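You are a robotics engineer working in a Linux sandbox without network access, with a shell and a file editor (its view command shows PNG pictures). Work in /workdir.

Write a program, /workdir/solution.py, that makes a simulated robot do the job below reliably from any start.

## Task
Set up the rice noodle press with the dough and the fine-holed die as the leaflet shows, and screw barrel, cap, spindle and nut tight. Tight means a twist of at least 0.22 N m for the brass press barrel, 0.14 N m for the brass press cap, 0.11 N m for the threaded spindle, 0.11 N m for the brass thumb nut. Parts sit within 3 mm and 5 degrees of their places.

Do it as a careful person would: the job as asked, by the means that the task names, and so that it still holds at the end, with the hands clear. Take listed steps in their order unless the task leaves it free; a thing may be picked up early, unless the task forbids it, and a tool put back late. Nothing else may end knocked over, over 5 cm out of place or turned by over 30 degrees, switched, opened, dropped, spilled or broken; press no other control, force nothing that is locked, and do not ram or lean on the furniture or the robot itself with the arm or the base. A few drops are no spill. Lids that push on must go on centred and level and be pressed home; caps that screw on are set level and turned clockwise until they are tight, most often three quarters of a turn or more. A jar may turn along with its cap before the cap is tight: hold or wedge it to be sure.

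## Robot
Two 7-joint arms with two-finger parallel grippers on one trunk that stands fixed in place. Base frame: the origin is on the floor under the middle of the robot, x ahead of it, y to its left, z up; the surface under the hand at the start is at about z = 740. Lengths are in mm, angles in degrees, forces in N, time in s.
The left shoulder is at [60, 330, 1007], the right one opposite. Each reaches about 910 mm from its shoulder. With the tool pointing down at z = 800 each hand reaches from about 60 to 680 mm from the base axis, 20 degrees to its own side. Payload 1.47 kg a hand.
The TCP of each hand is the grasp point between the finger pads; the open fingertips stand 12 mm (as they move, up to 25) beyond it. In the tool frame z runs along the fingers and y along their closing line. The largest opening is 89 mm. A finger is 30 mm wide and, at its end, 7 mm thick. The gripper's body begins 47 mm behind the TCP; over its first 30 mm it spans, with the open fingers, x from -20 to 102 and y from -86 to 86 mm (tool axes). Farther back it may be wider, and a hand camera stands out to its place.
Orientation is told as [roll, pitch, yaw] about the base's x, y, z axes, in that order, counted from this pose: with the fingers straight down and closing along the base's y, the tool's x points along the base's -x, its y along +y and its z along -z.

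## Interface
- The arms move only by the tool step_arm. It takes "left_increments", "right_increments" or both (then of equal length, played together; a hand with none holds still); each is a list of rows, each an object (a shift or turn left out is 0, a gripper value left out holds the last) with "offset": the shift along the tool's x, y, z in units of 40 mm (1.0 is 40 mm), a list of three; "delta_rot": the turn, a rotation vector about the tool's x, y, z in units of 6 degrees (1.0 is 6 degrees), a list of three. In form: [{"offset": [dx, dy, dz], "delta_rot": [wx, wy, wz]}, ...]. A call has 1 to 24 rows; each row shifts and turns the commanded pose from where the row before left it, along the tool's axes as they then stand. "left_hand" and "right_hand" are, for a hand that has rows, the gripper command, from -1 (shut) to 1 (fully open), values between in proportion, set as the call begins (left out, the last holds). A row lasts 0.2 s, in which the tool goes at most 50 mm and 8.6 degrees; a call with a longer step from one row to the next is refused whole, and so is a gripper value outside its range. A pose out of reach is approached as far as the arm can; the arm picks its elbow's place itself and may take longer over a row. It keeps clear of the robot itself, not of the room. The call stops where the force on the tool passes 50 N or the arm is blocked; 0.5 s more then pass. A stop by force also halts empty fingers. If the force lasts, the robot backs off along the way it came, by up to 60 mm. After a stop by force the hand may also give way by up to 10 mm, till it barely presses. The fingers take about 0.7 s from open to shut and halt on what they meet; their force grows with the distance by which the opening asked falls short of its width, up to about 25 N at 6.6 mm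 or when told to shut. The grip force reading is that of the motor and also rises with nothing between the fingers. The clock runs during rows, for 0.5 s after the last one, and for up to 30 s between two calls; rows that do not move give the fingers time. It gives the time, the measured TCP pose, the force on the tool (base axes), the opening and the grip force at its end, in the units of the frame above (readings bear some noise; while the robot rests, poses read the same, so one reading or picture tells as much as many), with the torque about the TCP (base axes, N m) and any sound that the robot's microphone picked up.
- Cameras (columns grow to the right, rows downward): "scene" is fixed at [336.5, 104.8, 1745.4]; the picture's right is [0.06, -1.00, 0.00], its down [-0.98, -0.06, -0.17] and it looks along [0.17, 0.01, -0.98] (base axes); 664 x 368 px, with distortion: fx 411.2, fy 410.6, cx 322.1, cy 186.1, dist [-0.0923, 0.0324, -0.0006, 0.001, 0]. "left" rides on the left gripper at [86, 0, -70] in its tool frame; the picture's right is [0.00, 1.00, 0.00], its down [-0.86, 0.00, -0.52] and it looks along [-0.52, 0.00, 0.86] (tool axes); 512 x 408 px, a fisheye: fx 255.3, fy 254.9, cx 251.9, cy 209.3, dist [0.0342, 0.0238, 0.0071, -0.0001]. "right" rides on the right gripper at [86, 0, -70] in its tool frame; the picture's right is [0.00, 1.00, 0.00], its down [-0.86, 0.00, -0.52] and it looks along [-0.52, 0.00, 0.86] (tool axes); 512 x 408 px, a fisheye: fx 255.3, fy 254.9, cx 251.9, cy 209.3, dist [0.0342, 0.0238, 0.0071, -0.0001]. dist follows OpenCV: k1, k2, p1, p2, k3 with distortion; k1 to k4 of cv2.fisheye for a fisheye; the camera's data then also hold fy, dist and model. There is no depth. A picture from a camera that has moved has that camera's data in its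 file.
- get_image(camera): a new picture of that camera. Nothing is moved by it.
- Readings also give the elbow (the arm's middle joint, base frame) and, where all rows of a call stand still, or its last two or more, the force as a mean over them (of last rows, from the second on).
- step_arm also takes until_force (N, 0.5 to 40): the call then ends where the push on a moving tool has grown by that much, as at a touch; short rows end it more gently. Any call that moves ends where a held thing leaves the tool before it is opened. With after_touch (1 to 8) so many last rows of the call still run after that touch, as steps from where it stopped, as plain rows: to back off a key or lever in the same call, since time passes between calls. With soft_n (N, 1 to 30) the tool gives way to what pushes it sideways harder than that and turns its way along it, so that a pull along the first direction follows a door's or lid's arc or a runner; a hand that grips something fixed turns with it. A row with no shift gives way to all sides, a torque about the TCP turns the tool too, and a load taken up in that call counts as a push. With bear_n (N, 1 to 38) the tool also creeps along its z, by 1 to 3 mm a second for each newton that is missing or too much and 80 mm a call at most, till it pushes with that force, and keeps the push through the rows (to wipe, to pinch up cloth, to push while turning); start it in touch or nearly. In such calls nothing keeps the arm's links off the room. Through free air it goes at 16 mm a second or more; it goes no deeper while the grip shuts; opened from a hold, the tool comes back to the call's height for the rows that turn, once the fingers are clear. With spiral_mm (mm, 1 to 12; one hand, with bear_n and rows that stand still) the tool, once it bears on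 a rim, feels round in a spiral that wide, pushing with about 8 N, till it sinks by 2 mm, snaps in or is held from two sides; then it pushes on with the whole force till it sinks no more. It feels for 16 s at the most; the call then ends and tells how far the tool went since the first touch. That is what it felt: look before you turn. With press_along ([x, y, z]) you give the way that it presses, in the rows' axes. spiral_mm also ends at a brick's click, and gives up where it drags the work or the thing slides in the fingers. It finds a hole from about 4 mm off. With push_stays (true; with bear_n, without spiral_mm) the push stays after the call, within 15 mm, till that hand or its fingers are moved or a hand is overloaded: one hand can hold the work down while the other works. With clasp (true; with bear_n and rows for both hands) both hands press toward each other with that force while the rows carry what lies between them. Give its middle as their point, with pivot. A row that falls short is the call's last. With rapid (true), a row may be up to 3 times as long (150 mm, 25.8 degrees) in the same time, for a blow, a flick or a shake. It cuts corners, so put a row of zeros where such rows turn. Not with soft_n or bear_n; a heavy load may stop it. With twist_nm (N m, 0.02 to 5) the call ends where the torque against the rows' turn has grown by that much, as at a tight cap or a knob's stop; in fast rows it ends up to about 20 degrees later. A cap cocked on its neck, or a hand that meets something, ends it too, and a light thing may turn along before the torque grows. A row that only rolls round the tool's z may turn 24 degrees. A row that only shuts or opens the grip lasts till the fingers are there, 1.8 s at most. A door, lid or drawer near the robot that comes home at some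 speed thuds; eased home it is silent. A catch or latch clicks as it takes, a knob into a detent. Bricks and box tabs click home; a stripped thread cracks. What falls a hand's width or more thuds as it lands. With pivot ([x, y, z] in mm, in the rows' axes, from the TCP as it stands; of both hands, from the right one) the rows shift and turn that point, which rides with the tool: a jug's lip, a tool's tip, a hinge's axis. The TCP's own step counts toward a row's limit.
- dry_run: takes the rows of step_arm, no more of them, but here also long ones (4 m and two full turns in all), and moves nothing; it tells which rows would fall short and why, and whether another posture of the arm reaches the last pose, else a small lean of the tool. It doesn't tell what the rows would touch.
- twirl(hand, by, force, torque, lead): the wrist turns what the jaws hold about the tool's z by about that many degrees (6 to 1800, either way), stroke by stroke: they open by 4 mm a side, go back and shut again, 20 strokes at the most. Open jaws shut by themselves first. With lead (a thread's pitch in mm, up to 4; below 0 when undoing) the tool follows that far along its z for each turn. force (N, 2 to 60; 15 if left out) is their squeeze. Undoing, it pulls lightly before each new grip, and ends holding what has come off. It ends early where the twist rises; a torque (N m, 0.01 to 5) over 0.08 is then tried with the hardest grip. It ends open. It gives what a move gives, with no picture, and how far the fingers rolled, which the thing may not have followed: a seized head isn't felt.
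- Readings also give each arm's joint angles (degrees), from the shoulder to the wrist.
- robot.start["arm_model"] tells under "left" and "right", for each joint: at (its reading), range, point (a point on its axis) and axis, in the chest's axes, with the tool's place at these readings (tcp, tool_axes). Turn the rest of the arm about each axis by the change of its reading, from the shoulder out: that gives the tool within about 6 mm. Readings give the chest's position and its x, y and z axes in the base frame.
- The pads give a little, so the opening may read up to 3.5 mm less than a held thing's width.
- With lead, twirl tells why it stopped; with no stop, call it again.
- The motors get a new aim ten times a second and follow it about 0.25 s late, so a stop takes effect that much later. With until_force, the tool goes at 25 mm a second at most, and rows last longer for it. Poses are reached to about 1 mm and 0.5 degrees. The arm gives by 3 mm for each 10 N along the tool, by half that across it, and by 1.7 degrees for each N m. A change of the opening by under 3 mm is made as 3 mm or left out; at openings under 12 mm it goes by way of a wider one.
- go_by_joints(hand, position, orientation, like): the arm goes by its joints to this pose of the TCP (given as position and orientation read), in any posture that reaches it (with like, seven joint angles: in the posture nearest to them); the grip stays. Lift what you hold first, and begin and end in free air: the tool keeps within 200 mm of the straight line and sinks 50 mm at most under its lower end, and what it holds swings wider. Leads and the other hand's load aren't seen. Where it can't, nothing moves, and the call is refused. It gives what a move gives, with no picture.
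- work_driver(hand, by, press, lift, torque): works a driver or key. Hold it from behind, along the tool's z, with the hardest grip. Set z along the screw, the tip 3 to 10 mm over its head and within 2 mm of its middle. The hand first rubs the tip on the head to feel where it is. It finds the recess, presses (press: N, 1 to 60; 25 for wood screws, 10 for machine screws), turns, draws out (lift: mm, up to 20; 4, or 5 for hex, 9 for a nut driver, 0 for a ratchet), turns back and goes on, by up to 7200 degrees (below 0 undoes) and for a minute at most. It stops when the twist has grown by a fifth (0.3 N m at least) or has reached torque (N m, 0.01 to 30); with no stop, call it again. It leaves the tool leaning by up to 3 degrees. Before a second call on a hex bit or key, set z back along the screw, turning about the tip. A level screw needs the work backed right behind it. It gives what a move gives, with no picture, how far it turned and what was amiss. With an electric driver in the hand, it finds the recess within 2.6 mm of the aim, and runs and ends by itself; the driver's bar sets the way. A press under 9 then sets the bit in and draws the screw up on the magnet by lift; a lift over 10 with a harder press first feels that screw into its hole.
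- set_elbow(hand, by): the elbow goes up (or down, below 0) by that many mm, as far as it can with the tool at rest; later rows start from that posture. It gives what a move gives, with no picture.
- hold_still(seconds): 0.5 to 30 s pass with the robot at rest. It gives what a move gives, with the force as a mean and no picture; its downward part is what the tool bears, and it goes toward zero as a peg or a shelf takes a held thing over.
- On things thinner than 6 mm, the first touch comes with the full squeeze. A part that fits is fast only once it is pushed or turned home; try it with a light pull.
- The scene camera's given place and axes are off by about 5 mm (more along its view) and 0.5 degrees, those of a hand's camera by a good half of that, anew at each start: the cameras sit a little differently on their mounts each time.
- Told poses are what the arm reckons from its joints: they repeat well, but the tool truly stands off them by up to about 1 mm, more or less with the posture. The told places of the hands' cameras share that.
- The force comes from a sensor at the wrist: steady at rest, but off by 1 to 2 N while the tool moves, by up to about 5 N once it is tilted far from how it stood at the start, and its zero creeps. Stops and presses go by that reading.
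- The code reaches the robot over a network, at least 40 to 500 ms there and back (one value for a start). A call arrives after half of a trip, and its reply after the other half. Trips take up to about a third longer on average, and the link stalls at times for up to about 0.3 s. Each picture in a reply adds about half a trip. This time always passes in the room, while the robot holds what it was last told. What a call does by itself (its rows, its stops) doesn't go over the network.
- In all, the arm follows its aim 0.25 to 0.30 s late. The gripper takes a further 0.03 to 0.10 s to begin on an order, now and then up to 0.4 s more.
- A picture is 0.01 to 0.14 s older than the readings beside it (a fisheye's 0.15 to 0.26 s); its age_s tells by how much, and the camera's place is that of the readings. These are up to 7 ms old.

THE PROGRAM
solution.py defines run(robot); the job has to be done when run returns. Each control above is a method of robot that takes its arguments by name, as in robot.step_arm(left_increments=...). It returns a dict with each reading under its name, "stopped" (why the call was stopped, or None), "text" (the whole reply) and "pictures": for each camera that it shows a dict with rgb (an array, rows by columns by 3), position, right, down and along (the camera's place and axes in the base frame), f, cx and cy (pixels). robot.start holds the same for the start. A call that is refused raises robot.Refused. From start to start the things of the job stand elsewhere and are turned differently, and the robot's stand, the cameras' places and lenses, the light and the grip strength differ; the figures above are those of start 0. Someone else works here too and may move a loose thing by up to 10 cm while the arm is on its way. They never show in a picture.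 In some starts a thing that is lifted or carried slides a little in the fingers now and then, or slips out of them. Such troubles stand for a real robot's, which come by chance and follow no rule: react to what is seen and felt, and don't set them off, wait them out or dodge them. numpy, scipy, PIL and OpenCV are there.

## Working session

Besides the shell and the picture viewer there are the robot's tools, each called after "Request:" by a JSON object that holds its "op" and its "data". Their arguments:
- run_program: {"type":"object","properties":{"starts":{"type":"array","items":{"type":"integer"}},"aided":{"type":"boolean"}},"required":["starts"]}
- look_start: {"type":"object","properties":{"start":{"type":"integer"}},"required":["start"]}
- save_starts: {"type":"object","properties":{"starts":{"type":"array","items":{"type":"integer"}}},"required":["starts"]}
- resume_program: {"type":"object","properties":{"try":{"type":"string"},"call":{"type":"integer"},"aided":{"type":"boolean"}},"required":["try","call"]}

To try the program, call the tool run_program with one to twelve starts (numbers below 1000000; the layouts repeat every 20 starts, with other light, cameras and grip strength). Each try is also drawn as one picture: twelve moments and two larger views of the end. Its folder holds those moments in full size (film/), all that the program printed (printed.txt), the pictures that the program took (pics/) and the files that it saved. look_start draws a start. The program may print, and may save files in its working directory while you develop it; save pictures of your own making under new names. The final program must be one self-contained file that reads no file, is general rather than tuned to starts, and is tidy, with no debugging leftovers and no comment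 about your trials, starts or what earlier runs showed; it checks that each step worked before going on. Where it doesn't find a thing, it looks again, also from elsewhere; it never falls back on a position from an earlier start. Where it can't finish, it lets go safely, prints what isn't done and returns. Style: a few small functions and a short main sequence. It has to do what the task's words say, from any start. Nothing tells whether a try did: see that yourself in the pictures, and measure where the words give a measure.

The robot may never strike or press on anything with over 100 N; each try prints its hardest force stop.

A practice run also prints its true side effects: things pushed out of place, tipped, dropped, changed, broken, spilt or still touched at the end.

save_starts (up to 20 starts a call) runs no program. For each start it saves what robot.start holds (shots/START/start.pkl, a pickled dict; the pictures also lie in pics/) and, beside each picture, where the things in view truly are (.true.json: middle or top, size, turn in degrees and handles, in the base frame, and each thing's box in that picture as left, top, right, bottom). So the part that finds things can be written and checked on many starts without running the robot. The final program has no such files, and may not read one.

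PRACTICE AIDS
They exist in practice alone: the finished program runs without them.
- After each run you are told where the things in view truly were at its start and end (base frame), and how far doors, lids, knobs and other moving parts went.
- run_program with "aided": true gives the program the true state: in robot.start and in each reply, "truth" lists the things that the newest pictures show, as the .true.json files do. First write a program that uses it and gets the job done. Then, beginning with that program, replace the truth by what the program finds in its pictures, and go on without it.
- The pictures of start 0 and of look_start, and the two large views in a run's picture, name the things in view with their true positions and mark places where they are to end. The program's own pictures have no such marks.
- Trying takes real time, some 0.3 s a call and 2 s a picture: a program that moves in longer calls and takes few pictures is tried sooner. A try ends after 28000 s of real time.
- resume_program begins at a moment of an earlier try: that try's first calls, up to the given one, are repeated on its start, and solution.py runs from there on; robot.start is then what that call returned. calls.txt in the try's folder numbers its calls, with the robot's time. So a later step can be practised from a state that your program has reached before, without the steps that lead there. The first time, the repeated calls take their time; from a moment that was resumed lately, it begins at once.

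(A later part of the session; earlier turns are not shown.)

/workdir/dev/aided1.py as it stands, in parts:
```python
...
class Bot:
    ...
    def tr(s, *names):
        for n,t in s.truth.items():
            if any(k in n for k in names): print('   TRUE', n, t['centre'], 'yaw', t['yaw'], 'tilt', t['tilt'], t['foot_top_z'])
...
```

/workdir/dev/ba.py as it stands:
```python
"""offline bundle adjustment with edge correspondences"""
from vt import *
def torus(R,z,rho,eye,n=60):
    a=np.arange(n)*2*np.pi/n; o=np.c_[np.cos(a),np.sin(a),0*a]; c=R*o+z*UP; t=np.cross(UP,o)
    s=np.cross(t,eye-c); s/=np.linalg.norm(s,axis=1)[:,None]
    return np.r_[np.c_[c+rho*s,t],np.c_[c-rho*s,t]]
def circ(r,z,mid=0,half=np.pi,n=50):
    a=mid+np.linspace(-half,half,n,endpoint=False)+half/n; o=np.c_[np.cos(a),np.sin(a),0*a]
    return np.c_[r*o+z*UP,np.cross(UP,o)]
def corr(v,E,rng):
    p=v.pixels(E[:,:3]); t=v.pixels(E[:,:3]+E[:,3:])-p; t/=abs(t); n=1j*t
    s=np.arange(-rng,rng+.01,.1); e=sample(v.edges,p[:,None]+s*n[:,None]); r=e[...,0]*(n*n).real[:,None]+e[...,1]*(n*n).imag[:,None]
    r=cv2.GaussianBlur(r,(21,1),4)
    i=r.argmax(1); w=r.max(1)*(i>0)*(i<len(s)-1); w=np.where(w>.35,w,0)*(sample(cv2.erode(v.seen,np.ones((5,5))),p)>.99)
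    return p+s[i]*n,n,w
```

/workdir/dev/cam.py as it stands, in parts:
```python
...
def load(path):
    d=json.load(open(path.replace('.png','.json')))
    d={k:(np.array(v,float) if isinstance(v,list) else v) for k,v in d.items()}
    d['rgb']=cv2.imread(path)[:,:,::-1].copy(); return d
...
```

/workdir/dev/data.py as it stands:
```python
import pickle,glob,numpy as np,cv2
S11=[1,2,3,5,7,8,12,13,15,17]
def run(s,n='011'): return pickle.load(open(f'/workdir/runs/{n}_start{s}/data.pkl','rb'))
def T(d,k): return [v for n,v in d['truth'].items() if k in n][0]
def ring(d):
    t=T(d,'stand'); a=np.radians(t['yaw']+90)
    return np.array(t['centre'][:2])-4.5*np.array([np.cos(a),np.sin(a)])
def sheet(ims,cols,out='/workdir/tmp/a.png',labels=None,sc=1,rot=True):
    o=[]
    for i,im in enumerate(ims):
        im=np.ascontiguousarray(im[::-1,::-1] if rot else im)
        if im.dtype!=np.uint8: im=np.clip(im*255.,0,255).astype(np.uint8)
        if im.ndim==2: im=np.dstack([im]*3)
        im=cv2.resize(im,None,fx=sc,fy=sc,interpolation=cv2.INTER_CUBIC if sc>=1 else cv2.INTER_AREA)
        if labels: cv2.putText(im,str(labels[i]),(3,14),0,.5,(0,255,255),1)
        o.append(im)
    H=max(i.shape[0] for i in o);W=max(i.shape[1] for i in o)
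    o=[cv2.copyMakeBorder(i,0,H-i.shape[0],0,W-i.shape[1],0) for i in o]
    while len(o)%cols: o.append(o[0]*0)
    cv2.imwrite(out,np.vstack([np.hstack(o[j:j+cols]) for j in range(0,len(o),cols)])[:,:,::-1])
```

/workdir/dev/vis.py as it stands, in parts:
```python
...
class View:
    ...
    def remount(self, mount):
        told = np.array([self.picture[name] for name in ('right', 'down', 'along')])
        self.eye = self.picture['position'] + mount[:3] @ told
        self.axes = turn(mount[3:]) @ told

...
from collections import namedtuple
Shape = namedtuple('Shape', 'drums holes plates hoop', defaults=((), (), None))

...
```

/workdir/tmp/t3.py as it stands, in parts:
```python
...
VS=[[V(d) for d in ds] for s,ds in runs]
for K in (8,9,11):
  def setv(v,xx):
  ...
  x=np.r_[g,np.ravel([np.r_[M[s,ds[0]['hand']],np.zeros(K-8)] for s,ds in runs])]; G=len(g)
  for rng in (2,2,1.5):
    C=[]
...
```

View /workdir/tmp/a.png

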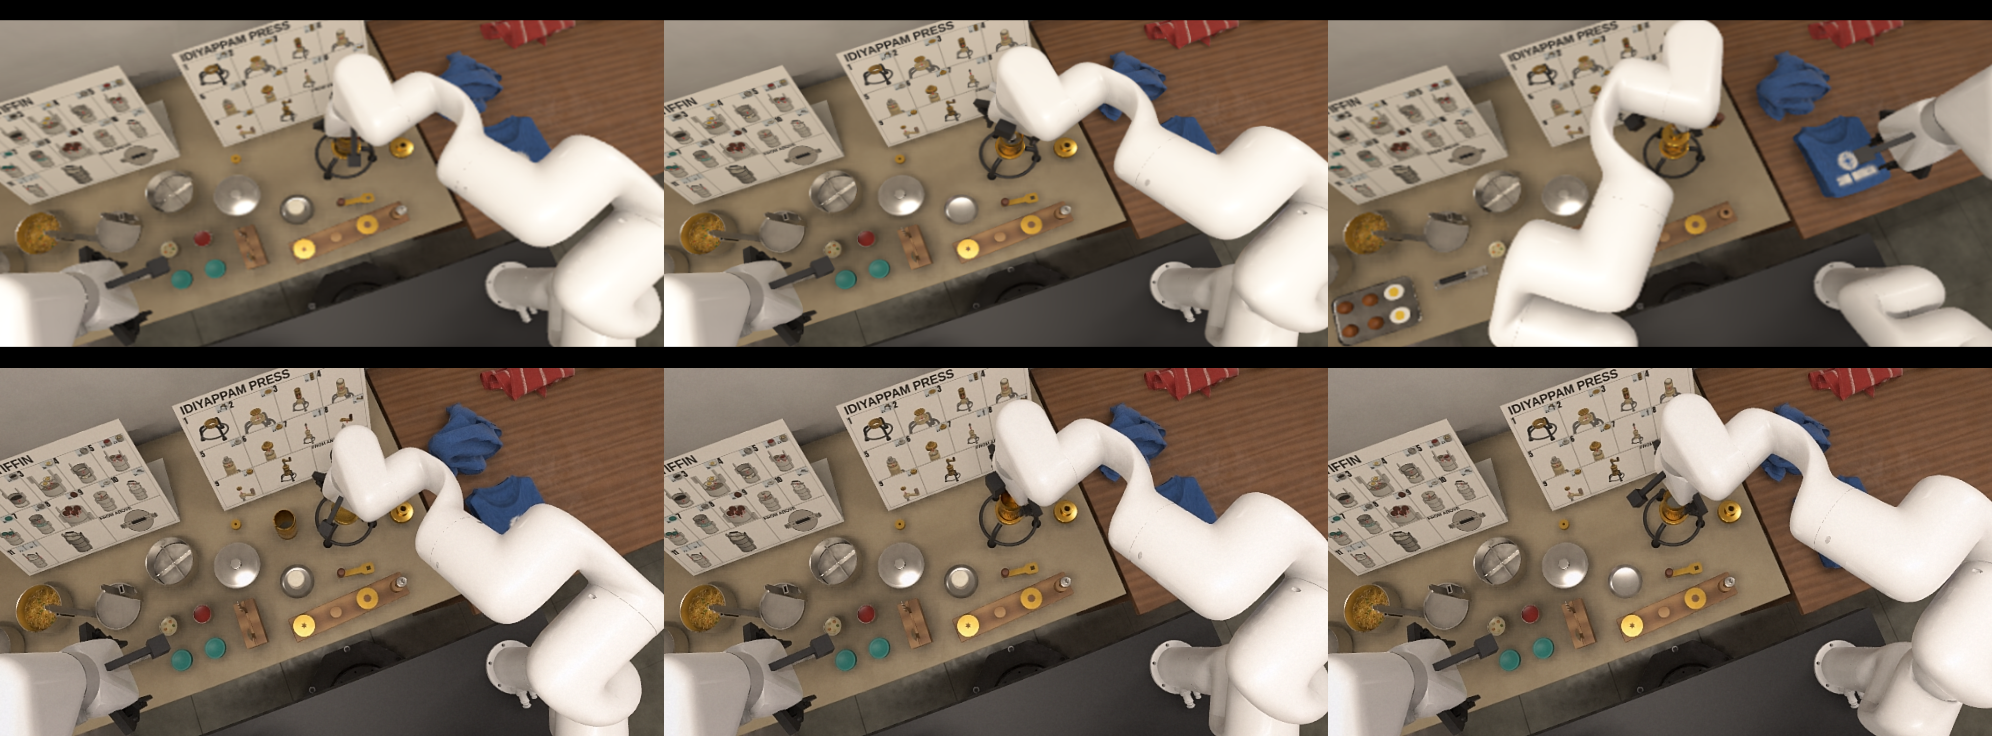

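```bash
cd /workdir && cat > dev/p1.py <<'E'
"""Sets up the rice noodle press: fine die, barrel, dough, piston, cap, spindle, crank and nut.

Lengths are in mm and angles in degrees, in the base frame unless said otherwise.
"""
import itertools
from collections import namedtuple

import cv2
import numpy as np
from scipy.optimize import least_squares
from scipy.signal import fftconvolve
from scipy.spatial.transform import Rotation

TABLE = 740.0
UP = np.array([0.0, 0.0, 1.0])
LEVEL = np.eye(3)
DOWN = np.diag([-1.0, 1.0, -1.0])
CELL = 1.5
BENCH = np.stack(np.meshgrid(np.arange(210, 870, CELL), np.arange(-400, 400, CELL), TABLE, indexing="ij"), -1)[:, :, 0]

# A shape stands on its origin: drums (radius, bottom, top), round holes (radius, height),
# plates (corners, bottom, top) and a wire hoop (radius, height, wire radius).
Shape = namedtuple("Shape", "drums holes plates hoop", defaults=((), (), None))
Pose = namedtuple("Pose", "at axes score", defaults=(LEVEL, 0.0))


def square(half):
    return (half, -half), (half, half), (-half, half), (-half, -half), (half, -half)


STAND = Shape(((34.5, 78.6, 93.6),), ((27.6, 93.6),), hoop=(69.2, 13, 3.75))
HUB = (55, 7), (19, 7.3), (9, 13), (-9, 13), (-13, 9), (-13, -9), (-9, -13), (9, -13), (19, -7.3), (55, -7)
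SHAPES = dict(
 fine=(22,Shape(((25.6, 0, 3),))),
 barrel=(0,Shape(((26.2, 2, 78), (25.4, 87, 90)), ((23.2, 90),))),
 dough=(4,Shape(((20.1, 3, 52),))),
 piston=(0,Shape(((21.8, 0, 10), (9.7, 10, 29.7)))),
 cap=(0,Shape(((29.4, 0, 15.7), (14.5, 17, 34)), ((5.9, 32),))),
 spindle=(8,Shape(((5.6, 27, 62), (12, 62, 76), (2.8, 86, 97)))),
 crank=(0,Shape((), plates=((HUB, 10, 10), (square(4.85), 10, 10)))),
 nut=(0,Shape(((12.6, 2, 14.8),), ((3.1, 14.8),))))


def turn(vector):
    return Rotation.from_rotvec(vector, degrees=True).as_matrix()


def heading(vector):
    return np.degrees(np.arctan2(vector[1], vector[0]))


def wrapped(angle, period=360):
    return (angle + period / 2) % period - period / 2


def fingertip(width):
    """How far the fingertips stand beyond the TCP at an opening."""
    return np.sqrt(55**2 - (width / 2 - 9) ** 2) - 30


def sample(image, pixels):
    """Reads an image at pixels given as column + i * row."""
    spots = np.stack([pixels.real, pixels.imag], -1).astype(np.float32).reshape(-1, pixels.shape[-1], 2)
    return cv2.remap(image, spots, None, cv2.INTER_LINEAR).reshape(pixels.shape + image.shape[2:])


def edge_field(rgb):
    """Edges of evened-out contrast, as complex numbers with twice the angle of their normal."""
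    red, green, blue = cv2.split(cv2.GaussianBlur(rgb, (0, 0), 0.8))
    channels = (red + green + blue) / 3, 1.5 * (green - blue), 1.5 * (red - green)
    edges = sum((cv2.Scharr(c, -1, 1, 0) + 1j * cv2.Scharr(c, -1, 0, 1)) ** 2 for c in channels) / 1024
    strength = np.sqrt(abs(edges)) + 1e-6
    return edges / (2 * strength * (cv2.GaussianBlur(strength, (0, 0), 3) + 0.02))


class View:
    """A hand camera's picture with the place that it was taken from."""

    def __init__(self, picture, tool, width, mount):
        self.picture = picture
        self.remount(mount)
        rgb = picture["rgb"].astype(np.float32)
        gripper_white = np.median(rgb[-20:-4, 150:350], (0, 1)) + 1
        self.rgb = rgb / gripper_white * gripper_white.mean() / (np.median(rgb[:260]) + 1)
        edges = edge_field(self.rgb)
        self.edges = np.dstack([edges.real, edges.imag]).astype(np.float32)
        self.seen = self.past_fingers(tool, width)

    def remount(self, mount):
        """Corrects the told camera place by a shift and a turn in the camera's own axes."""
        told = np.array([self.picture[name] for name in ("right", "down", "along")])
        self.eye = self.picture["position"] + mount[:3] @ told
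        self.axes = turn(mount[3:]) @ told

    def pixels(self, points):
        lens = self.picture
        x, y, z = np.moveaxis((points - self.eye) @ self.axes.T, -1, 0)
        off_axis = np.hypot(x, y) + 1e-9
        angle = np.arctan2(off_axis, z)
        scale = angle * np.polyval([*lens["dist"][::-1], 1], angle**2) / off_axis
        return lens["cx"] + lens["f"] * scale * x + 1j * (lens["cy"] + lens["fy"] * scale * y)

    def past_fingers(self, tool, width):
        """The mask of the pixels that show the room and not the gripper."""
        mask = np.zeros(self.rgb.shape[:2], np.uint8)
        cv2.circle(mask, (round(self.picture["cx"]), round(self.picture["cy"])), 280, 1, -1)
        mask[0] = mask[-52:] = mask[:, 0] = mask[:, -1] = 0
        end = fingertip(width)
        finger = (0, end), (8, end), (22, end - 45), (0, end - 45)
        links = (0, end - 45), (24, end - 45), (45, -50), (0, -50)
        for side, section in itertools.product((-1, 1), (finger, links)):
            corners = np.array([(x, side * (width / 2 + y), z) for x in (-15, 15) for y, z in section])
            spots = self.pixels(tool.at + corners @ tool.axes.T)
            cv2.fillConvexPoly(mask, cv2.convexHull(np.int32([spots.real, spots.imag]).T), 0)
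        return cv2.erode(mask, np.ones((7, 7))).astype(np.float32)

    def shows(self, points):
        return sample(self.seen, self.pixels(points)) > 0.9

    def edge_match(self, points, tangents):
        spots = self.pixels(points)
        along = self.pixels(points + tangents) - spots
        along = (along / abs(along)) ** 2
        edges = sample(self.edges, spots)
        return -edges[..., 0] * along.real - edges[..., 1] * along.imag


def arc(radius, height, middle=0.0, half=np.pi):
    """Points on a level arc, each with its tangent."""
    count = int(4 + half * min(radius, 26) / 1.5)
    angle = middle + half * ((2 * np.arange(count) + 1) / count - 1)
    outward = np.c_[np.cos(angle), np.sin(angle), 0 * angle]
    return np.c_[radius * outward + height * UP, np.cross(UP, outward)]


def line(start, end):
    """Points on a line, each with its tangent."""
    way = np.subtract(end, start)
    points = np.linspace(start, end, int(np.linalg.norm(way) / 3) + 5)[1:-1]
    return np.c_[points, 0 * points + way / np.linalg.norm(way)]


def hidden(points, eye, drums):
    """Which points lie behind one of the drums."""
    covered = np.zeros(len(points), bool)
    ray = eye - points
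    nearest = -(points * ray)[:, :2].sum(1) / (ray[:, :2] ** 2).sum(1)
    for radius, bottom, top in drums:
        low, high = (np.maximum(z - points[:, 2], 0) / ray[:, 2] for z in (bottom, top))
        passing = points + np.clip(nearest, low, high)[:, None] * ray
        covered |= (top > points[:, 2] + 2.5) & (np.hypot(*passing.T[:2]) < radius - 0.2)
    return covered


def outline(shape, eye):
    """Points and tangents of the edges of a shape that show from an eye, in the shape's frame."""
    facing, distance = np.arctan2(eye[1], eye[0]), np.hypot(*eye[:2])
    edges = [arc(radius, height) for radius, height in shape.holes]
    for radius, bottom, top in shape.drums:
        edges.append(arc(radius, top))
        if distance > radius and top > bottom + 3:
            half = np.arccos(radius / distance)
            edges.append(arc(radius, bottom, facing, half))
            for angle in (facing - half, facing + half):
                x, y = radius * np.cos(angle), radius * np.sin(angle)
                edges.append(line([x, y, bottom], [x, y, top]))
    for corners, bottom, top in shape.plates:
        for (x, y), (x2, y2) in zip(corners, corners[1:]):
            edges.append(line([x, y, top], [x2, y2, top]))
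            if top > bottom and (eye[0] - x) * (y2 - y) > (eye[1] - y) * (x2 - x):
                face = [x, y, top], [x, y, bottom], [x2, y2, bottom], [x2, y2, top]
                edges += map(line, face, face[1:])
    if shape.hoop:
        radius, height, wire = shape.hoop
        middle, tangent = np.hsplit(arc(radius, height), 2)
        across = np.cross(tangent, eye - middle)
        across *= wire / np.linalg.norm(across, axis=1)[:, None]
        edges += [np.c_[middle + across, tangent], np.c_[middle - across, tangent]]
    edges = np.vstack(edges)
    return edges[~hidden(edges[:, :3], eye, shape.drums)]


def fit(views, shape, pose, spans, cover=None):
    """The pose near a given one whose outline lies best on the views' edges.

    spans: how far to search along and about the pose's axes. cover: (place, drums) in the line of sight.
    """
    for scale in (1, 1 / 4, 1 / 16):
        moves = np.array(list(itertools.product(*(np.linspace(-s, s, 9) * scale if s else [0] for s in spans))))
        places, axes = pose.at + moves[:, :3] @ pose.axes.T, pose.axes @ turn(moves[:, 3:])
        total, count = -1e-6 * abs(moves).sum(1), 0
        for view in views:
            edges = outline(shape, (view.eye - pose.at) @ pose.axes)
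            points = pose.at + edges[:, :3] @ pose.axes.T
            shown = view.shows(points)
            if cover:
                shown &= ~hidden(points - cover[0], view.eye - cover[0], cover[1])
            if shown.any():
                points, tangents = (half @ axes.transpose(0, 2, 1) for half in np.hsplit(edges[shown], 2))
                total += view.edge_match(places[:, None] + points, tangents).sum(1)
                count += shown.sum()
        best = np.argmax(total)
        pose = Pose(places[best], axes[best], total[best] / (count + 10))
    return pose


def plane_edges(views, height):
    """The edges that the views show on a level plane over the bench."""
    total, count = 0, 0.2
    for view in views:
        spots = view.pixels(BENCH + height * UP)
        seen = sample(view.seen, spots)
        total, count = total + seen * edge_field(sample(view.rgb, spots)), count + seen
    return total / count


def search(views, shape, height, count=8):
    """The likeliest poses of an upright shape at a height over the bench, best first."""
    edges = outline(shape, 1e5 * UP)
    levels = edges[:, 2].round()
    planes = {level: plane_edges(views, height + level) for level in set(levels)}
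    yaws = range(0, 360, 6) if shape.plates else [0]
    votes = np.zeros((len(yaws), *BENCH.shape[:2]), np.float32)
    for (index, yaw), level in itertools.product(enumerate(yaws), planes):
        points, tangents = (half @ turn(yaw * UP).T for half in np.hsplit(edges[levels == level], 2))
        kernel = np.zeros((101, 101), np.complex64)
        np.add.at(kernel, tuple(np.int32(50.5 - points.T[:2] / CELL)), (tangents[:, 0] + 1j * tangents[:, 1]) ** 2)
        votes[index] += fftconvolve(planes[level], kernel, "same").real
    best = votes.max(0)
    peaks = sorted(zip(*np.nonzero((best == cv2.dilate(best, np.ones((21, 21)))) & (best > 1))), key=best.__getitem__)
    guesses = [Pose(BENCH[peak] + height * UP, turn(yaws[votes[:, peak[0], peak[1]].argmax()] * UP)) for peak in peaks[-count:]]
    spans = 2, 2, 0, 0, 0, 4 if shape.plates else 0
    return sorted((fit(views, shape, guess, spans) for guess in guesses), key=lambda pose: -pose.score)


def solve_mount(views, stand):
    """The camera's mounting error from views of the bare stand, and how badly it explains them."""
    rings = ((STAND._replace(hoop=None), 90), (Shape((), hoop=STAND.hoop), 13))
    guess = np.r_[np.zeros(6), stand[:2]]
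    for span in (8, 3, 1.5):
        sightings = []
        for view, (shape, height) in itertools.product(views, rings):
            view.remount(guess[:6])
            found = fit([view], shape, Pose(np.r_[guess[6:], TABLE]), (span, span, span, 0, 0, 0))
            sightings.append((view, height, view.axes @ (found.at + height * UP - view.eye)))

        def misfit(unknown):
            errors = [unknown[:6] / [30, 30, 60, 3, 3, 3]]
            for view, height, seen in sightings:
                view.remount(unknown[:6])
                error = view.axes @ (np.r_[unknown[6:], TABLE + height] - view.eye) - seen
                errors.append((error - 0.7 * seen * (seen @ error) / (seen @ seen)) * 200 / np.linalg.norm(seen))
            return np.concatenate(errors)

        guess = least_squares(misfit, guess, loss="soft_l1", f_scale=0.3).x
    return guess, np.percentile(abs(misfit(guess)), 80)
E
cat > tmp/t7.py <<'E'
import sys; sys.path.insert(0,'/workdir/dev')
from data import *
from p1 import *
import pickle,time
np.set_printoptions(precision=2,suppress=True,linewidth=200)
M=pickle.load(open('tmp/mounts6.pkl','rb'))
V=lambda d,m=np.zeros(6): View(d['pic'],Pose(d['tcp'],d['R']),d.get('w',88.7),m)
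MM={}
for s in S11:
    D=run(s); t=time.time()
    sv=[V(d) for d in D[:4]]; c=search(sv,STAND,0,3); print(s,'stand',c[0].at[:2]-ring(D[0]),np.array([p.score for p in c]),end=' ')
    cal=[d for d in D if d['tag']=='cal']; h=cal[0]['hand']
    g,e=solve_mount([V(d) for d in cal],c[0].at); print(g[:6]-M[s,h],round(e,2),round(time.time()-t,1))
    MM[s,h]=g[:6]; o='left' if h=='right' else 'right'
    g,e=solve_mount([V(d) for d in D if d['hand']==o and d['tag'] in('survey','after fine','after barrel','after dough','after piston','after cap')],np.r_[g[6:],740]); MM[s,o]=g[:6]
    sv=[V(d,MM[s,d['hand']]) for d in D[:4]]
    for k,(z,sh) in SHAPES.items():
        t=time.time(); c=search(sv,sh,z); tr=T(D[3],k); p=np.array(tr['centre'][:2])
        if k=='crank': p-=34.5*turn(tr['yaw']*UP)[:2,0]
        i=np.argmin([np.linalg.norm(q.at[:2]-p) for q in c])
        print('   ',k,i,(c[i].at[:2]-p).round(),np.array([q.score for q in c[:4 if k=='fine' else 2]]),end='')
    print()
pickle.dump(MM,open('tmp/mountsall.pkl','wb'))
E
time python3 tmp/t7.py
```

```text
1 stand [-0.94 -2.69] [0.38 0.11 0.11] [ 3.31  2.   -0.3  -0.79  1.35  0.49] 1.1 2.1
    fine 1 [-2. -4.] [0.77 0.68 0.59 0.46]    barrel 0 [-2. -5.] [0.54 0.37]    dough 0 [-2. -4.] [0.5  0.34]    piston 0 [-0. -3.] [0.34 0.29]    cap 0 [ 1. -2.] [0.38 0.23]    spindle 1 [ 1. -1.] [0.26 0.21]    crank 0 [ 1. -2.] [0.52 0.37]    nut 0 [-2. -5.] [0.55 0.29]
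2 stand [-6.44 -3.91] [0.34 0.13 0.12] [-0.13  6.66 -2.54 -3.1  -0.11 -0.11] 0.74 2.0
    fine 1 [-12.  -0.] [0.53 0.44 0.41 0.35]    barrel 2 [-7.  1.] [0.31 0.28]    dough 0 [-12.  -0.] [0.27 0.21]    piston 4 [-10.  -2.] [0.28 0.26]    cap 0 [-3. -3.] [0.32 0.25]    spindle 0 [-9. -4.] [0.35 0.15]    crank 1 [-13.   1.] [0.37 0.34]    nut 0 [-3. -3.] [0.37 0.27]
3 stand [-0.97 -0.95] [0.44 0.13 0.1 ] [ 0.77  1.49 -0.37 -0.55  0.35  0.46] 0.73 2.0
    fine 1 [-1. -3.] [0.74 0.47 0.42 0.35]    barrel 0 [-0. -2.] [0.43 0.26]    dough 0 [ 0. -2.] [0.39 0.36]    piston 0 [-1. -4.] [0.35 0.34]    cap 0 [-1. -4.] [0.47 0.27]    spindle 0 [-1. -1.] [0.35 0.3 ]    crank 0 [-3. -4.] [0.6  0.33]    nut 0 [-2. -2.] [0.53 0.31]
5 stand [ 2.22 -2.86] [0.34 0.13 0.12] [-2.68  3.29 -0.74 -1.22 -1.14 -0.55] 1.27 2.0
    fine 3 [-4.  7.] [0.44 0.4  0.37 0.37]    barrel 1 [-1.  8.] [0.33 0.3 ]    dough 2 [-3.  9.] [0.26 0.25]    piston 5 [-5.  5.] [0.26 0.22]    cap 1 [-5.  5.] [0.4  0.33]    spindle 0 [-3.  4.] [0.27 0.15]    crank 0 [-3.  6.] [0.79 0.35]    nut 1 [-5.  7.] [0.31 0.31]
7 stand [-0.53  1.34] [0.34 0.13 0.1 ] [ 2.43  1.53 -0.68 -0.6   0.93  0.3 ] 0.54 2.0
    fine 0 [-4. -5.] [0.79 0.76 0.52 0.36]    barrel 0 [-3. -2.] [0.42 0.32]    dough 0 [-4. -3.] [0.37 0.33]    piston 0 [-3. -5.] [0.4  0.36]    cap 0 [-3. -5.] [0.5  0.26]    spindle 0 [-4. -2.] [0.39 0.27]    crank 0 [-4. -6.] [0.66 0.33]    nut 0 [-3. -2.] [0.44 0.35]
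8 stand [2.83 1.22] [0.32 0.11 0.1 ] [-3.41  3.59 -1.29 -1.47 -1.49 -0.67] 1.3 1.9
    fine 2 [-4.  5.] [0.47 0.42 0.41 0.38]    barrel 0 [-4.  4.] [0.4  0.29]    dough 0 [-4.  4.] [0.32 0.25]    piston 1 [-106.    2.] [0.3  0.27]    cap 0 [-3. -4.] [0.34 0.28]    spindle 0 [-3.  8.] [0.27 0.18]    crank 1 [-2. -6.] [0.42 0.42]    nut 0 [-4.  6.] [0.35 0.34]
12 stand [ 1.   -1.39] [0.42 0.12 0.11] [-0.33  1.96 -0.39 -0.78 -0.11 -0.42] 0.9 1.8
    fine 2 [-2. -1.] [0.45 0.42 0.39 0.36]    barrel 1 [-2. -1.] [0.31 0.27]    dough 1 [-3. -1.] [0.27 0.26]    piston 4 [-4.  1.] [0.22 0.21]    cap 0 [-3.  0.] [0.24 0.16]    spindle 1 [-2. -1.] [0.34 0.28]    crank 3 [-2.  0.] [0.39 0.35]    nut 1 [-3. -1.] [0.37 0.27]
13 stand [0.36 3.7 ] [0.43 0.13 0.12] [-3.1   2.5  -0.02 -1.09 -1.49 -0.61] 0.92 2.0
    fine 2 [-4.  9.] [0.45 0.4  0.4  0.39]    barrel 1 [-1. 10.] [0.33 0.3 ]    dough 5 [-2. 10.] [0.25 0.25]    piston 6 [-7.  7.] [0.27 0.21]    cap 1 [-4.  5.] [0.4  0.33]    spindle 0 [-3.  3.] [0.41 0.16]    crank 3 [-3.  7.] [0.51 0.35]    nut 2 [ 0. 17.] [0.2  0.19]
15 stand [1.36 1.53] [0.41 0.12 0.11] [-3.04  3.77 -0.52 -1.51 -1.55 -0.87] 1.56 2.0
    fine 1 [ 3. 11.] [0.71 0.53 0.48 0.46]    barrel 0 [-3.  7.] [0.35 0.24]    dough 3 [5. 4.] [0.34 0.32]    piston 3 [94. 59.] [0.31 0.27]    cap 1 [-5.  7.] [0.3  0.27]    spindle 0 [-2.  4.] [0.43 0.15]    crank 0 [-4.  7.] [0.47 0.34]    nut 5 [ 1. 15.] [0.35 0.26]
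17 stand [1.61 1.42] [0.36 0.12 0.1 ] [-0.04  6.75 -0.81 -2.69  0.09  0.24] 1.21 1.8
    fine 1 [-4.  5.] [0.56 0.52 0.48 0.44]    barrel 0 [-6.  3.] [0.36 0.24]    dough 0 [-4.  4.] [0.36 0.29]    piston 1 [-8. -1.] [0.34 0.29]    cap 7 [-17.  -1.] [0.3  0.26]    spindle 0 [-4. 10.] [0.28 0.18]    crank 2 [-10.  -2.] [0.35 0.34]    nut 0 [-4.  6.] [0.44 0.36]
real	0m56.543s
user	0m54.908s
sys	0m3.452s
```

```bash
cd /workdir && cat > tmp/t8.py <<'E'
import sys; sys.path.insert(0,'/workdir/dev')
from data import *
from p1 import *
import pickle,time
np.set_printoptions(precision=2,suppress=True,linewidth=200)
M=pickle.load(open('tmp/mounts6.pkl','rb'))
V=lambda d,m=np.zeros(6): View(d['pic'],Pose(d['tcp'],d['R']),d.get('w',88.7),m)
for s in (1,2):
    D=run(s); cal=[d for d in D if d['tag']=='cal']; h=cal[0]['hand']; c=np.r_[ring(D[0]),740]
    for d in cal:
        v=V(d,M[s,h])
        print([((p:=fit([v],sh,Pose(c),(3,3,3,0,0,0))).at-c,round(float(p.score),2)) for sh in (STAND._replace(hoop=None),Shape((),hoop=STAND.hoop))])
E
python3 tmp/t8.py
```

```text
[(array([ 0.61, -0.05,  0.42]), 0.6), (array([ 0.09,  0.05, -0.47]), 0.25)]
[(array([ 0.33, -0.66,  0.61]), 0.51), (array([ 0.38, -0.7 ,  3.28]), 0.24)]
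[(array([ 0.84, -0.05,  0.33]), 0.52), (array([1.03, 0.38, 2.48]), 0.23)]
[(array([0.7 , 0.8 , 0.56]), 0.61), (array([1.73, 0.7 , 2.11]), 0.21)]
[(array([0.61, 0.38, 0.19]), 0.61), (array([-1.88, -3.94,  3.94]), 0.27)]
[(array([ 0.14,  0.23, -1.31]), 0.58), (array([-0.8 , -3.23,  3.89]), 0.29)]
[(array([-0.05,  0.56,  0.38]), 0.54), (array([ 3.8 , -1.64,  3.94]), 0.28)]
[(array([-0.42,  0.  ,  0.66]), 0.49), (array([-0.38, -0.89,  3.61]), 0.22)]
[(array([-0.23,  0.61,  0.19]), 0.54), (array([ 0.7 , -0.09,  2.81]), 0.24)]
[(array([-0.14,  0.89,  0.23]), 0.62), (array([-2.02,  0.66,  2.95]), 0.21)]
[(array([-0.42,  0.8 ,  0.56]), 0.63), (array([-3.14, -3.7 ,  3.7 ]), 0.29)]
[(array([-1.97,  0.94, -2.02]), 0.59), (array([0.42, 0.66, 3.89]), 0.3)]
```

```bash
cd /workdir && cat > dev/vt.py <<'E'
import sys; sys.path.insert(0,'/workdir/dev')
from data import *
from p1 import *
import pickle,time
np.set_printoptions(precision=2,suppress=True,linewidth=200)
def V(d,m=np.zeros(6)): return View(d['pic'],Pose(d['tcp'],d['R']),d.get('w',88.7),m)
def draw(v,items,sc=3,half=90,c=None):
    im=v.picture['rgb'].copy(); im[v.seen==0]=im[v.seen==0]*.7+np.array([0,0,70])
    if c is None: c=v.pixels(items[0].mean(0)[None])[0]
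    x0,y0=int(c.real)-half,int(c.imag)-half
    M=np.array([[sc,0,-x0*sc],[0,sc,-y0*sc]],float); o=cv2.warpAffine(im,M,(int(2*half*sc),)*2,flags=cv2.INTER_CUBIC)
    for P,col in zip(items,[(0,255,255),(255,0,255),(0,255,0)]*5):
        for p in v.pixels(P): cv2.circle(o,(int(round((p.real-x0)*sc)),int(round((p.imag-y0)*sc))),1,col,-1)
    return o
def pts(v,sh,p): return p.at+outline(sh,(v.eye-p.at)@p.axes)[:,:3]@p.axes.T
E
cat > tmp/t8.py <<'E'
import sys; sys.path.insert(0,'/workdir/dev')
from vt import *
M=pickle.load(open('tmp/mounts6.pkl','rb'))
ims=[];obs=[]
for s in S11:
    D=run(s); cal=[d for d in D if d['tag']=='cal']; h=cal[0]['hand']; c=np.r_[ring(D[0]),740]
    for d in cal+[d for d in D if d['tag']=='survey' and d['hand']==h]:
        v=V(d,M[s,h]); p=fit([v],STAND._replace(hoop=None),Pose(c),(3,3,0,0,0,0)); obs.append((v,p))
        if s==2 and len(ims)<3: ims.append(draw(v,[pts(v,STAND,p)],2.2,110))
res=[]
for R in np.arange(68,79,.5):
  for z in np.arange(3,16,1):
    sh=Shape((),hoop=(R,z,3.75)); t=0
    for v,p in obs:
        E=outline(sh,v.eye-p.at); t+=v.edge_match(E[:,:3]+p.at,E[:,3:]).mean()
    res.append((t/len(obs),R,z))
print(np.array(sorted(res)[-8:]))
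sheet(ims,3)
E
python3 tmp/t8.py
```

```text
[[ 0.22 69.5  14.  ]
 [ 0.23 76.5  14.  ]
 [ 0.23 77.5  15.  ]
 [ 0.23 70.   15.  ]
 [ 0.23 77.   14.  ]
 [ 0.23 69.5  15.  ]
 [ 0.23 76.5  15.  ]
 [ 0.23 77.   15.  ]]
```

View /workdir/tmp/a.png

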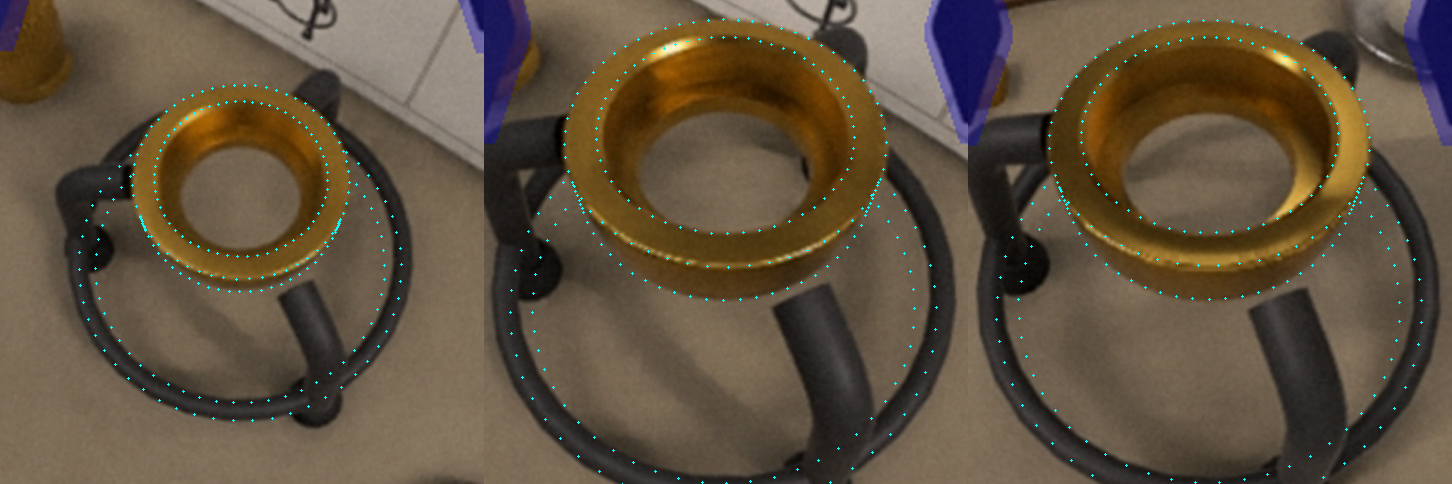

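```bash
cd /workdir && sed -i 's/np.arange(68,79,.5)/np.arange(66,74,.5)/; s/np.arange(3,16,1)/np.arange(16,40,1)/' tmp/t8.py && python3 tmp/t8.py | tail -3; sed -i 's/g=np.array(\[34.45.*/g=np.array([34.45,27.6,-15.5,70,28,3.76,21,-20.8])/; s/for K in (8,9,11)/for K in (8,9)/; s/for rng in (2,2,1.5)/for rng in (4,3,2,2,1.5)/' tmp/t3.py; cat >> tmp/t3.py <<'E'
  if K==8: pickle.dump({(s,ds[0]['hand']):x[G+K*i:G+K*i+6] for i,(s,ds) in enumerate(runs)},open('tmp/mounts6.pkl','wb'))
E
sed -i 's/from vt import \*/from vt import *\nI=np.eye(3)/' dev/ba.py; python3 tmp/t3.py
```

```text
 [ 0.44 69.   32.  ]
 [ 0.44 69.5  30.  ]
 [ 0.45 69.   31.  ]]
8 {'Rfar': 34.43, 'Rin': 27.45, 'zb': -15.07, 'Rh': 69.23, 'zh': 29.82, 'rho': 4.27, 'rledge': 21.01, 'zledge': -20.76} 0.16366266933587664 282.56922809603583
1 left [ 0.57 -0.29 -3.27  0.02  0.16  0.12] [0.74 0.07] [] 255.3
2 left [ 0.42  3.17  8.43  0.16 -0.07  0.04] [-0.21  0.43] [] 255.3
3 left [ 0.63  0.86 -1.22  0.1  -0.13 -0.23] [ 0.17 -0.78] [] 255.3
5 right [ 1.98 -1.18 -4.77  0.02 -0.23 -0.12] [0.22 0.88] [] 255.3
7 left [-0.23 -0.09 -4.02  0.02 -0.34 -0.03] [-1.12  0.97] [] 255.3
8 left [-0.32 -1.07 -6.14  0.12 -0.27 -0.13] [ 0.91 -0.72] [] 255.3
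12 left [-2.45  0.5  -1.6  -0.34 -0.55 -0.01] [ 0.61 -1.47] [] 255.3
13 right [-2.87  0.47  3.57 -0.22  0.16  0.05] [ 0.84 -0.18] [] 255.3
15 right [ 2.15 -0.46  2.07 -0.03  0.09  0.02] [1.41 0.45] [] 255.3
17 right [ 0.38  3.05 -6.38  0.26  0.   -0.06] [1.74 0.17] [] 255.3
9 {'Rfar': 34.44, 'Rin': 27.45, 'zb': -15.02, 'Rh': 69.23, 'zh': 29.89, 'rho': 4.27, 'rledge': 21.03, 'zledge': -20.76} 0.16214159564055414 279.4778506187769
1 left [ 0.19 -0.42 -2.28  0.07  0.06  0.12] [0.74 0.05] [-1.36] 255.3
2 left [ 0.26  3.09  8.97  0.19 -0.12  0.04] [-0.2   0.42] [-0.82] 255.3
3 left [ 0.67  0.87 -1.33  0.1  -0.12 -0.24] [ 0.17 -0.78] [0.11] 255.3
5 right [ 1.98 -1.18 -4.97  0.03 -0.23 -0.12] [0.22 0.88] [0.21] 255.3
7 left [-0.14 -0.06 -4.32  0.01 -0.32 -0.03] [-1.12  0.98] [0.38] 255.3
8 left [-0.53 -1.16 -5.37  0.15 -0.33 -0.13] [ 0.91 -0.72] [-1.04] 255.3
12 left [-2.55  0.43 -1.18 -0.31 -0.58 -0.01] [ 0.61 -1.48] [-0.61] 255.3
13 right [-2.85  0.45  3.75 -0.21  0.17  0.05] [ 0.83 -0.18] [-0.29] 255.3
15 right [ 2.14 -0.46  1.94 -0.03  0.08  0.02] [1.41 0.45] [0.13] 255.3
17 right [ 0.27  3.07 -6.81  0.25 -0.03 -0.06] [1.73 0.17] [0.52] 255.3
```

```bash
cd /workdir && sed -i 's/^STAND = .*/STAND = Shape(((34.45, 79, 93.6),), ((27.45, 93.6),), hoop=(69.2, 29.9, 4.25))/; s/hoop=STAND.hoop), 13)/hoop=STAND.hoop), 30)/; s/for scale in (1, 1 \/ 4, 1 \/ 16)/for scale in (1, 0.4, 0.15, 0.05)/' dev/p1.py && python3 tmp/t7.py
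```

```text
1 stand [-0.73 -2.22] [0.43 0.13 0.12] [-0.49  0.56  0.33 -0.16 -0.13 -0.03] 0.16 2.8
    fine 2 [1. 0.] [0.84 0.83 0.82 0.5 ]    barrel 0 [0. 0.] [0.59 0.39]    dough 0 [1. 0.] [0.54 0.37]    piston 0 [ 1. -1.] [0.39 0.35]    cap 0 [ 1. -0.] [0.52 0.26]    spindle 0 [1. 0.] [0.46 0.21]    crank 0 [1. 0.] [0.67 0.63]    nut 0 [0. 1.] [0.54 0.34]
2 stand [-6.55 -2.97] [0.39 0.14 0.14] [-0.03  0.57  0.47 -0.22 -0.   -0.02] 0.24 2.6
    fine 2 [-0.  1.] [0.88 0.8  0.79 0.51]    barrel 0 [-1.  1.] [0.6  0.28]    dough 0 [-1. -0.] [0.48 0.28]    piston 0 [-1.  1.] [0.42 0.35]    cap 0 [-0.  0.] [0.57 0.26]    spindle 0 [0. 0.] [0.53 0.17]    crank 0 [-1.  0.] [0.74 0.39]    nut 0 [-0.  0.] [0.68 0.34]
3 stand [-1.06 -1.  ] [0.54 0.13 0.1 ] [ 0.25  0.52  0.34 -0.16  0.06  0.18] 0.19 2.5
    fine 2 [ 1. -0.] [0.85 0.79 0.78 0.53]    barrel 0 [ 1. -0.] [0.6  0.25]    dough 0 [ 1. -0.] [0.5  0.35]    piston 0 [ 1. -1.] [0.47 0.33]    cap 0 [ 0. -1.] [0.58 0.25]    spindle 0 [ 0. -1.] [0.45 0.31]    crank 0 [ 0. -0.] [0.71 0.37]    nut 0 [-0. -1.] [0.68 0.3 ]
5 stand [ 2.07 -3.  ] [0.36 0.11 0.1 ] [-0.64  0.92  0.15 -0.27 -0.17 -0.03] 0.26 2.8
    fine 1 [-1.  2.] [0.74 0.7  0.67 0.54]    barrel 0 [0. 3.] [0.53 0.25]    dough 0 [-1.  3.] [0.43 0.39]    piston 0 [-0.  1.] [0.38 0.35]    cap 0 [-1.  1.] [0.49 0.3 ]    spindle 0 [-1.  1.] [0.47 0.14]    crank 0 [0. 1.] [0.78 0.36]    nut 0 [-1.  2.] [0.59 0.31]
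7 stand [-0.8   0.57] [0.41 0.12 0.11] [ 0.71  0.33  0.05 -0.09  0.22 -0.09] 0.31 2.6
    fine 1 [-1.  0.] [0.75 0.75 0.74 0.5 ]    barrel 0 [-0.  1.] [0.53 0.28]    dough 0 [-1.  1.] [0.42 0.32]    piston 0 [-2. -0.] [0.38 0.34]    cap 0 [-1.  0.] [0.52 0.25]    spindle 0 [-0.  1.] [0.43 0.24]    crank 0 [-1. -0.] [0.57 0.35]    nut 0 [-0.  1.] [0.59 0.34]
8 stand [-3.89  3.74] [0.38 0.14 0.12] [-0.14  0.5   0.1  -0.11 -0.03 -0.11] 0.25 2.5
    fine 2 [1. 0.] [0.88 0.82 0.81 0.5 ]    barrel 0 [1. 0.] [0.57 0.28]    dough 0 [1. 0.] [0.48 0.4 ]    piston 0 [ 0. -2.] [0.43 0.32]    cap 0 [-0. -0.] [0.56 0.27]    spindle 0 [-0.  1.] [0.47 0.19]    crank 0 [ 1. -1.] [0.72 0.38]    nut 0 [1. 0.] [0.62 0.34]
12 stand [ 0.97 -1.65] [0.57 0.14 0.13] [ 0.27  0.01  0.09 -0.01  0.11 -0.33] 0.25 2.5
    fine 2 [-1. -1.] [0.72 0.71 0.68 0.41]    barrel 0 [-2. -0.] [0.54 0.33]    dough 0 [-2. -1.] [0.46 0.28]    piston 0 [-1. -2.] [0.46 0.29]    cap 0 [-1. -2.] [0.54 0.26]    spindle 0 [-0. -1.] [0.39 0.14]    crank 0 [-1. -2.] [0.67 0.39]    nut 0 [-1. -2.] [0.58 0.33]
13 stand [0.33 3.69] [0.54 0.12 0.12] [-0.08  0.2   0.2  -0.06 -0.01 -0.02] 0.26 2.5
    fine 1 [0. 1.] [0.88 0.83 0.81 0.54]    barrel 0 [1. 0.] [0.6  0.26]    dough 0 [0. 0.] [0.54 0.41]    piston 0 [-1. -1.] [0.38 0.35]    cap 0 [-1. -1.] [0.49 0.3 ]    spindle 0 [-1. -1.] [0.54 0.19]    crank 0 [0. 0.] [0.69 0.35]    nut 0 [0. 1.] [0.55 0.37]
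15 stand [1.16 1.31] [0.51 0.12 0.1 ] [-0.14  0.5   0.37 -0.15 -0.06  0.02] 0.31 2.6
    fine 1 [1. 1.] [0.88 0.87 0.76 0.58]    barrel 0 [0. 1.] [0.64 0.23]    dough 0 [0. 1.] [0.54 0.41]    piston 0 [1. 0.] [0.42 0.38]    cap 0 [1. 0.] [0.55 0.28]    spindle 0 [ 1. -0.] [0.42 0.15]    crank 0 [ 1. -0.] [0.77 0.4 ]    nut 0 [1. 1.] [0.33 0.29]
17 stand [1.31 0.66] [0.42 0.13 0.12] [-0.32  0.65 -0.15 -0.18 -0.1  -0.01] 0.3 2.3
    fine 2 [0. 1.] [0.83 0.79 0.76 0.53]    barrel 0 [0. 0.] [0.6  0.26]    dough 0 [-1.  1.] [0.51 0.35]    piston 0 [-0.  0.] [0.53 0.34]    cap 0 [-0. -0.] [0.5  0.26]    spindle 0 [-1.  1.] [0.44 0.18]    crank 0 [-1. -0.] [0.66 0.35]    nut 0 [-0.  1.] [0.65 0.34]
```

```bash
cd /workdir && cat > tmp/t9.py <<'E'
import sys; sys.path.insert(0,'/workdir/dev')
from vt import *
MM=pickle.load(open('tmp/mountsall.pkl','rb'))
def tint(views,shape,pose):
    cols=[]
    for view in views:
        points=pose.at+outline(shape,(view.eye-pose.at)@pose.axes)[:,:3]*[.8,.8,1]@pose.axes.T
        cols.append(sample(view.rgb,view.pixels(points))[view.shows(points)])
    r,g,b=np.vstack(cols).T+.05
    return np.r_[np.percentile((g-b)/g,[25,50,75]),np.median((r-g)/r),np.median(g)]
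import collections
TR=collections.defaultdict(list);FA=collections.defaultdict(list);HV=collections.defaultdict(list)
for s in S11:
    D=run(s); sv=[V(d,MM[s,d['hand']]) for d in D[:4]]
    for k,(z,sh) in SHAPES.items():
        c=search(sv,sh,z); n=3 if k=='fine' else 1
        for i,q in enumerate(c[:n+2]): (TR if i<n else FA)[k].append(np.r_[q.score,tint(sv,sh,q)])
        for d in D:
            if d['tag']=='hover '+k:
                v=V(d,MM[s,d['hand']]); tr=T(d,k); p=np.r_[tr['centre'][:2],740+z]
                if k=='crank': p-=34.5*turn(tr['yaw']*UP)[:,0]
                q=fit([v],sh,Pose(p,turn(tr['yaw']*UP)),(3,3,0,0,0,0)); HV[k].append(np.r_[q.score,tint([v],sh,q)])
    print(s,'table',[np.round(tint([v],SHAPES['nut'][1],Pose(np.array([480,30,725.])))[1],2).item() for v in sv[:2]])
for k in TR:
    print(k,'true',np.min(TR[k],0),np.max(TR[k],0),'hover',np.min(HV[k],0),np.max(HV[k],0)); f=np.array(FA[k]); print('   false',*f[np.argsort(-f[:,0])[:4]])
E
python3 tmp/t9.py
```

```text
1 table [0.11, 0.14]
2 table [0.07, 0.17]
3 table [0.12, 0.13]
5 table [0.14, 0.16]
7 table [0.15, 0.16]
8 table [0.14, 0.11]
12 table [0.14, 0.12]
13 table [0.15, 0.13]
15 table [0.13, 0.14]
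17 table [0.15, 0.16]
fine true [ 0.67 -0.13  0.13  0.43 -0.08  1.26] [0.88 0.58 0.59 0.6  0.2  2.49] hover [0.67 0.55 0.56 0.56 0.14 1.2 ] [0.76 0.61 0.62 0.62 0.23 1.62]
   false [ 0.58 -0.01  0.    0.01 -0.98  1.16] [ 0.54  0.01  0.01  0.01 -0.82  1.16] [ 0.54  0.01  0.01  0.02 -1.01  1.19] [ 0.54  0.01  0.02  0.02 -0.84  1.19]
barrel true [0.53 0.52 0.59 0.66 0.23 0.57] [0.64 0.57 0.63 0.74 0.27 0.68] hover [0.54 0.42 0.59 0.68 0.26 0.33] [0.67 0.47 0.65 0.76 0.31 0.46]
   false [0.39 0.2  0.29 0.48 0.13 2.09] [ 0.33 -0.62 -0.38 -0.16 -0.26  1.38] [0.32 0.21 0.3  0.52 0.17 0.9 ] [ 0.3  -0.58 -0.41 -0.09 -0.26  1.14]
dough true [ 0.42 -0.03 -0.01  0.05 -0.02  1.57] [0.54 0.06 0.07 0.08 0.02 1.76] hover [ 0.5  -0.03 -0.02  0.   -0.06  1.29] [0.58 0.05 0.06 0.09 0.02 1.54]
   false [ 0.41  0.    0.01  0.13 -0.92  1.1 ] [ 0.41  0.02  0.03  0.12 -0.88  1.12] [ 0.4   0.    0.02  0.2  -0.8   1.13] [ 0.39  0.01  0.02  0.11 -0.85  1.1 ]
piston true [ 0.38 -0.02  0.01  0.04 -0.03  1.2 ] [0.53 0.03 0.05 0.08 0.02 1.73] hover [ 0.47 -0.09 -0.07 -0.04 -0.07  0.98] [0.57 0.05 0.06 0.13 0.01 1.71]
   false [ 0.38 -0.    0.    0.01 -1.1   1.21] [0.35 0.1  0.27 0.41 0.02 2.16] [0.35 0.46 0.51 0.56 0.18 1.54] [0.35 0.01 0.44 0.52 0.12 1.98]
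cap true [0.49 0.39 0.54 0.59 0.16 1.02] [0.58 0.56 0.6  0.67 0.24 1.27] hover [0.55 0.46 0.52 0.56 0.11 1.  ] [0.59 0.59 0.61 0.66 0.23 1.95]
   false [0.3  0.07 0.2  0.26 0.18 1.08] [ 0.3   0.01  0.02  0.11 -0.76  1.15] [0.29 0.05 0.12 0.15 0.16 0.72] [0.28 0.07 0.35 0.47 0.13 1.59]
spindle true [ 0.39 -0.08 -0.04  0.02 -0.04  1.31] [0.54 0.02 0.04 0.15 0.01 1.75] hover [ 0.32 -0.09 -0.06  0.09 -0.13  1.24] [0.41 0.07 0.08 0.21 0.03 1.54]
   false [0.31 0.45 0.54 0.58 0.18 1.57] [0.24 0.17 0.3  0.51 0.11 1.07] [0.21 0.31 0.34 0.48 0.02 2.48] [0.19 0.18 0.29 0.38 0.16 0.97]
crank true [ 0.57 -0.05  0.16  0.29 -0.09  1.39] [0.78 0.42 0.5  0.55 0.18 2.54] hover [0.56 0.13 0.51 0.53 0.13 0.87] [0.73 0.56 0.61 0.63 0.2  1.91]
   false [0.63 0.05 0.08 0.14 0.06 0.48] [0.4  0.11 0.11 0.12 0.05 1.49] [ 0.39 -0.62 -0.56 -0.37 -0.44  0.36] [0.39 0.07 0.08 0.09 0.   1.47]
nut true [ 0.33 -0.01  0.38  0.48  0.12  0.78] [0.68 0.5  0.55 0.66 0.21 1.65] hover [0.48 0.37 0.52 0.55 0.17 0.52] [0.67 0.58 0.61 0.62 0.23 1.93]
   false [0.37 0.08 0.17 0.54 0.06 1.77] [0.34 0.23 0.25 0.26 0.2  1.16] [0.34 0.46 0.52 0.56 0.16 1.68] [0.34 0.2  0.4  0.5  0.09 1.43]
```

```bash
cd /workdir && cat > tmp/t10.py <<'E'
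import sys; sys.path.insert(0,'/workdir/dev')
from vt import *
MM=pickle.load(open('tmp/mountsall.pkl','rb'))
def bare(view, stand):
    shades = np.log(cv2.GaussianBlur(view.rgb, (0, 0), 1.5) + 0.05)
    hues = np.diff(shades)
    near = BENCH[::8, ::8].reshape(-1, 3)
    near = near[(np.linalg.norm(near - stand, axis=1) < 220) & view.shows(near)]
    usual = np.median(sample(hues, view.pixels(near)), 0)
    slope = np.hypot(*np.gradient(shades[..., 1]))
    plain = (np.linalg.norm(hues - usual, axis=2) < 0.06) & (slope < 0.03)
    return cv2.morphologyEx(view.seen * plain, cv2.MORPH_OPEN, np.ones((5, 5)))
def clutter(views, stand):
    cells = BENCH[::6, ::6]
    masks=[bare(v,stand) for v in views]
    top = np.zeros(cells.shape[:2]); solid=True
    for height in range(0, 160, 10):
        solid &= ~np.any([sample(m, v.pixels(cells + height * UP)) > 0.9 for v, m in zip(views, masks)], 0)
        top += 10 * solid
    return top,masks
ims=[]
for s in (1,13,5):
    D=run(s); sv=[V(d,MM[s,d['hand']]) for d in D[:10]]
    top,masks=clutter(sv,np.r_[ring(D[0]),740])
    for i in (0,1,2):
        im=sv[i].picture['rgb'].copy(); im[masks[i]>0]=im[masks[i]>0]*[.5,1,.5]; ims.append(cv2.resize(im,None,fx=.85,fy=.85))
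    ims.append(cv2.applyColorMap(cv2.resize((top*1.59).astype(np.uint8),None,fx=4.7,fy=4.7,interpolation=0),cv2.COLORMAP_JET)[:,:,::-1])
sheet(ims,4)
E
python3 tmp/t10.py
```

```text
(no output)
```

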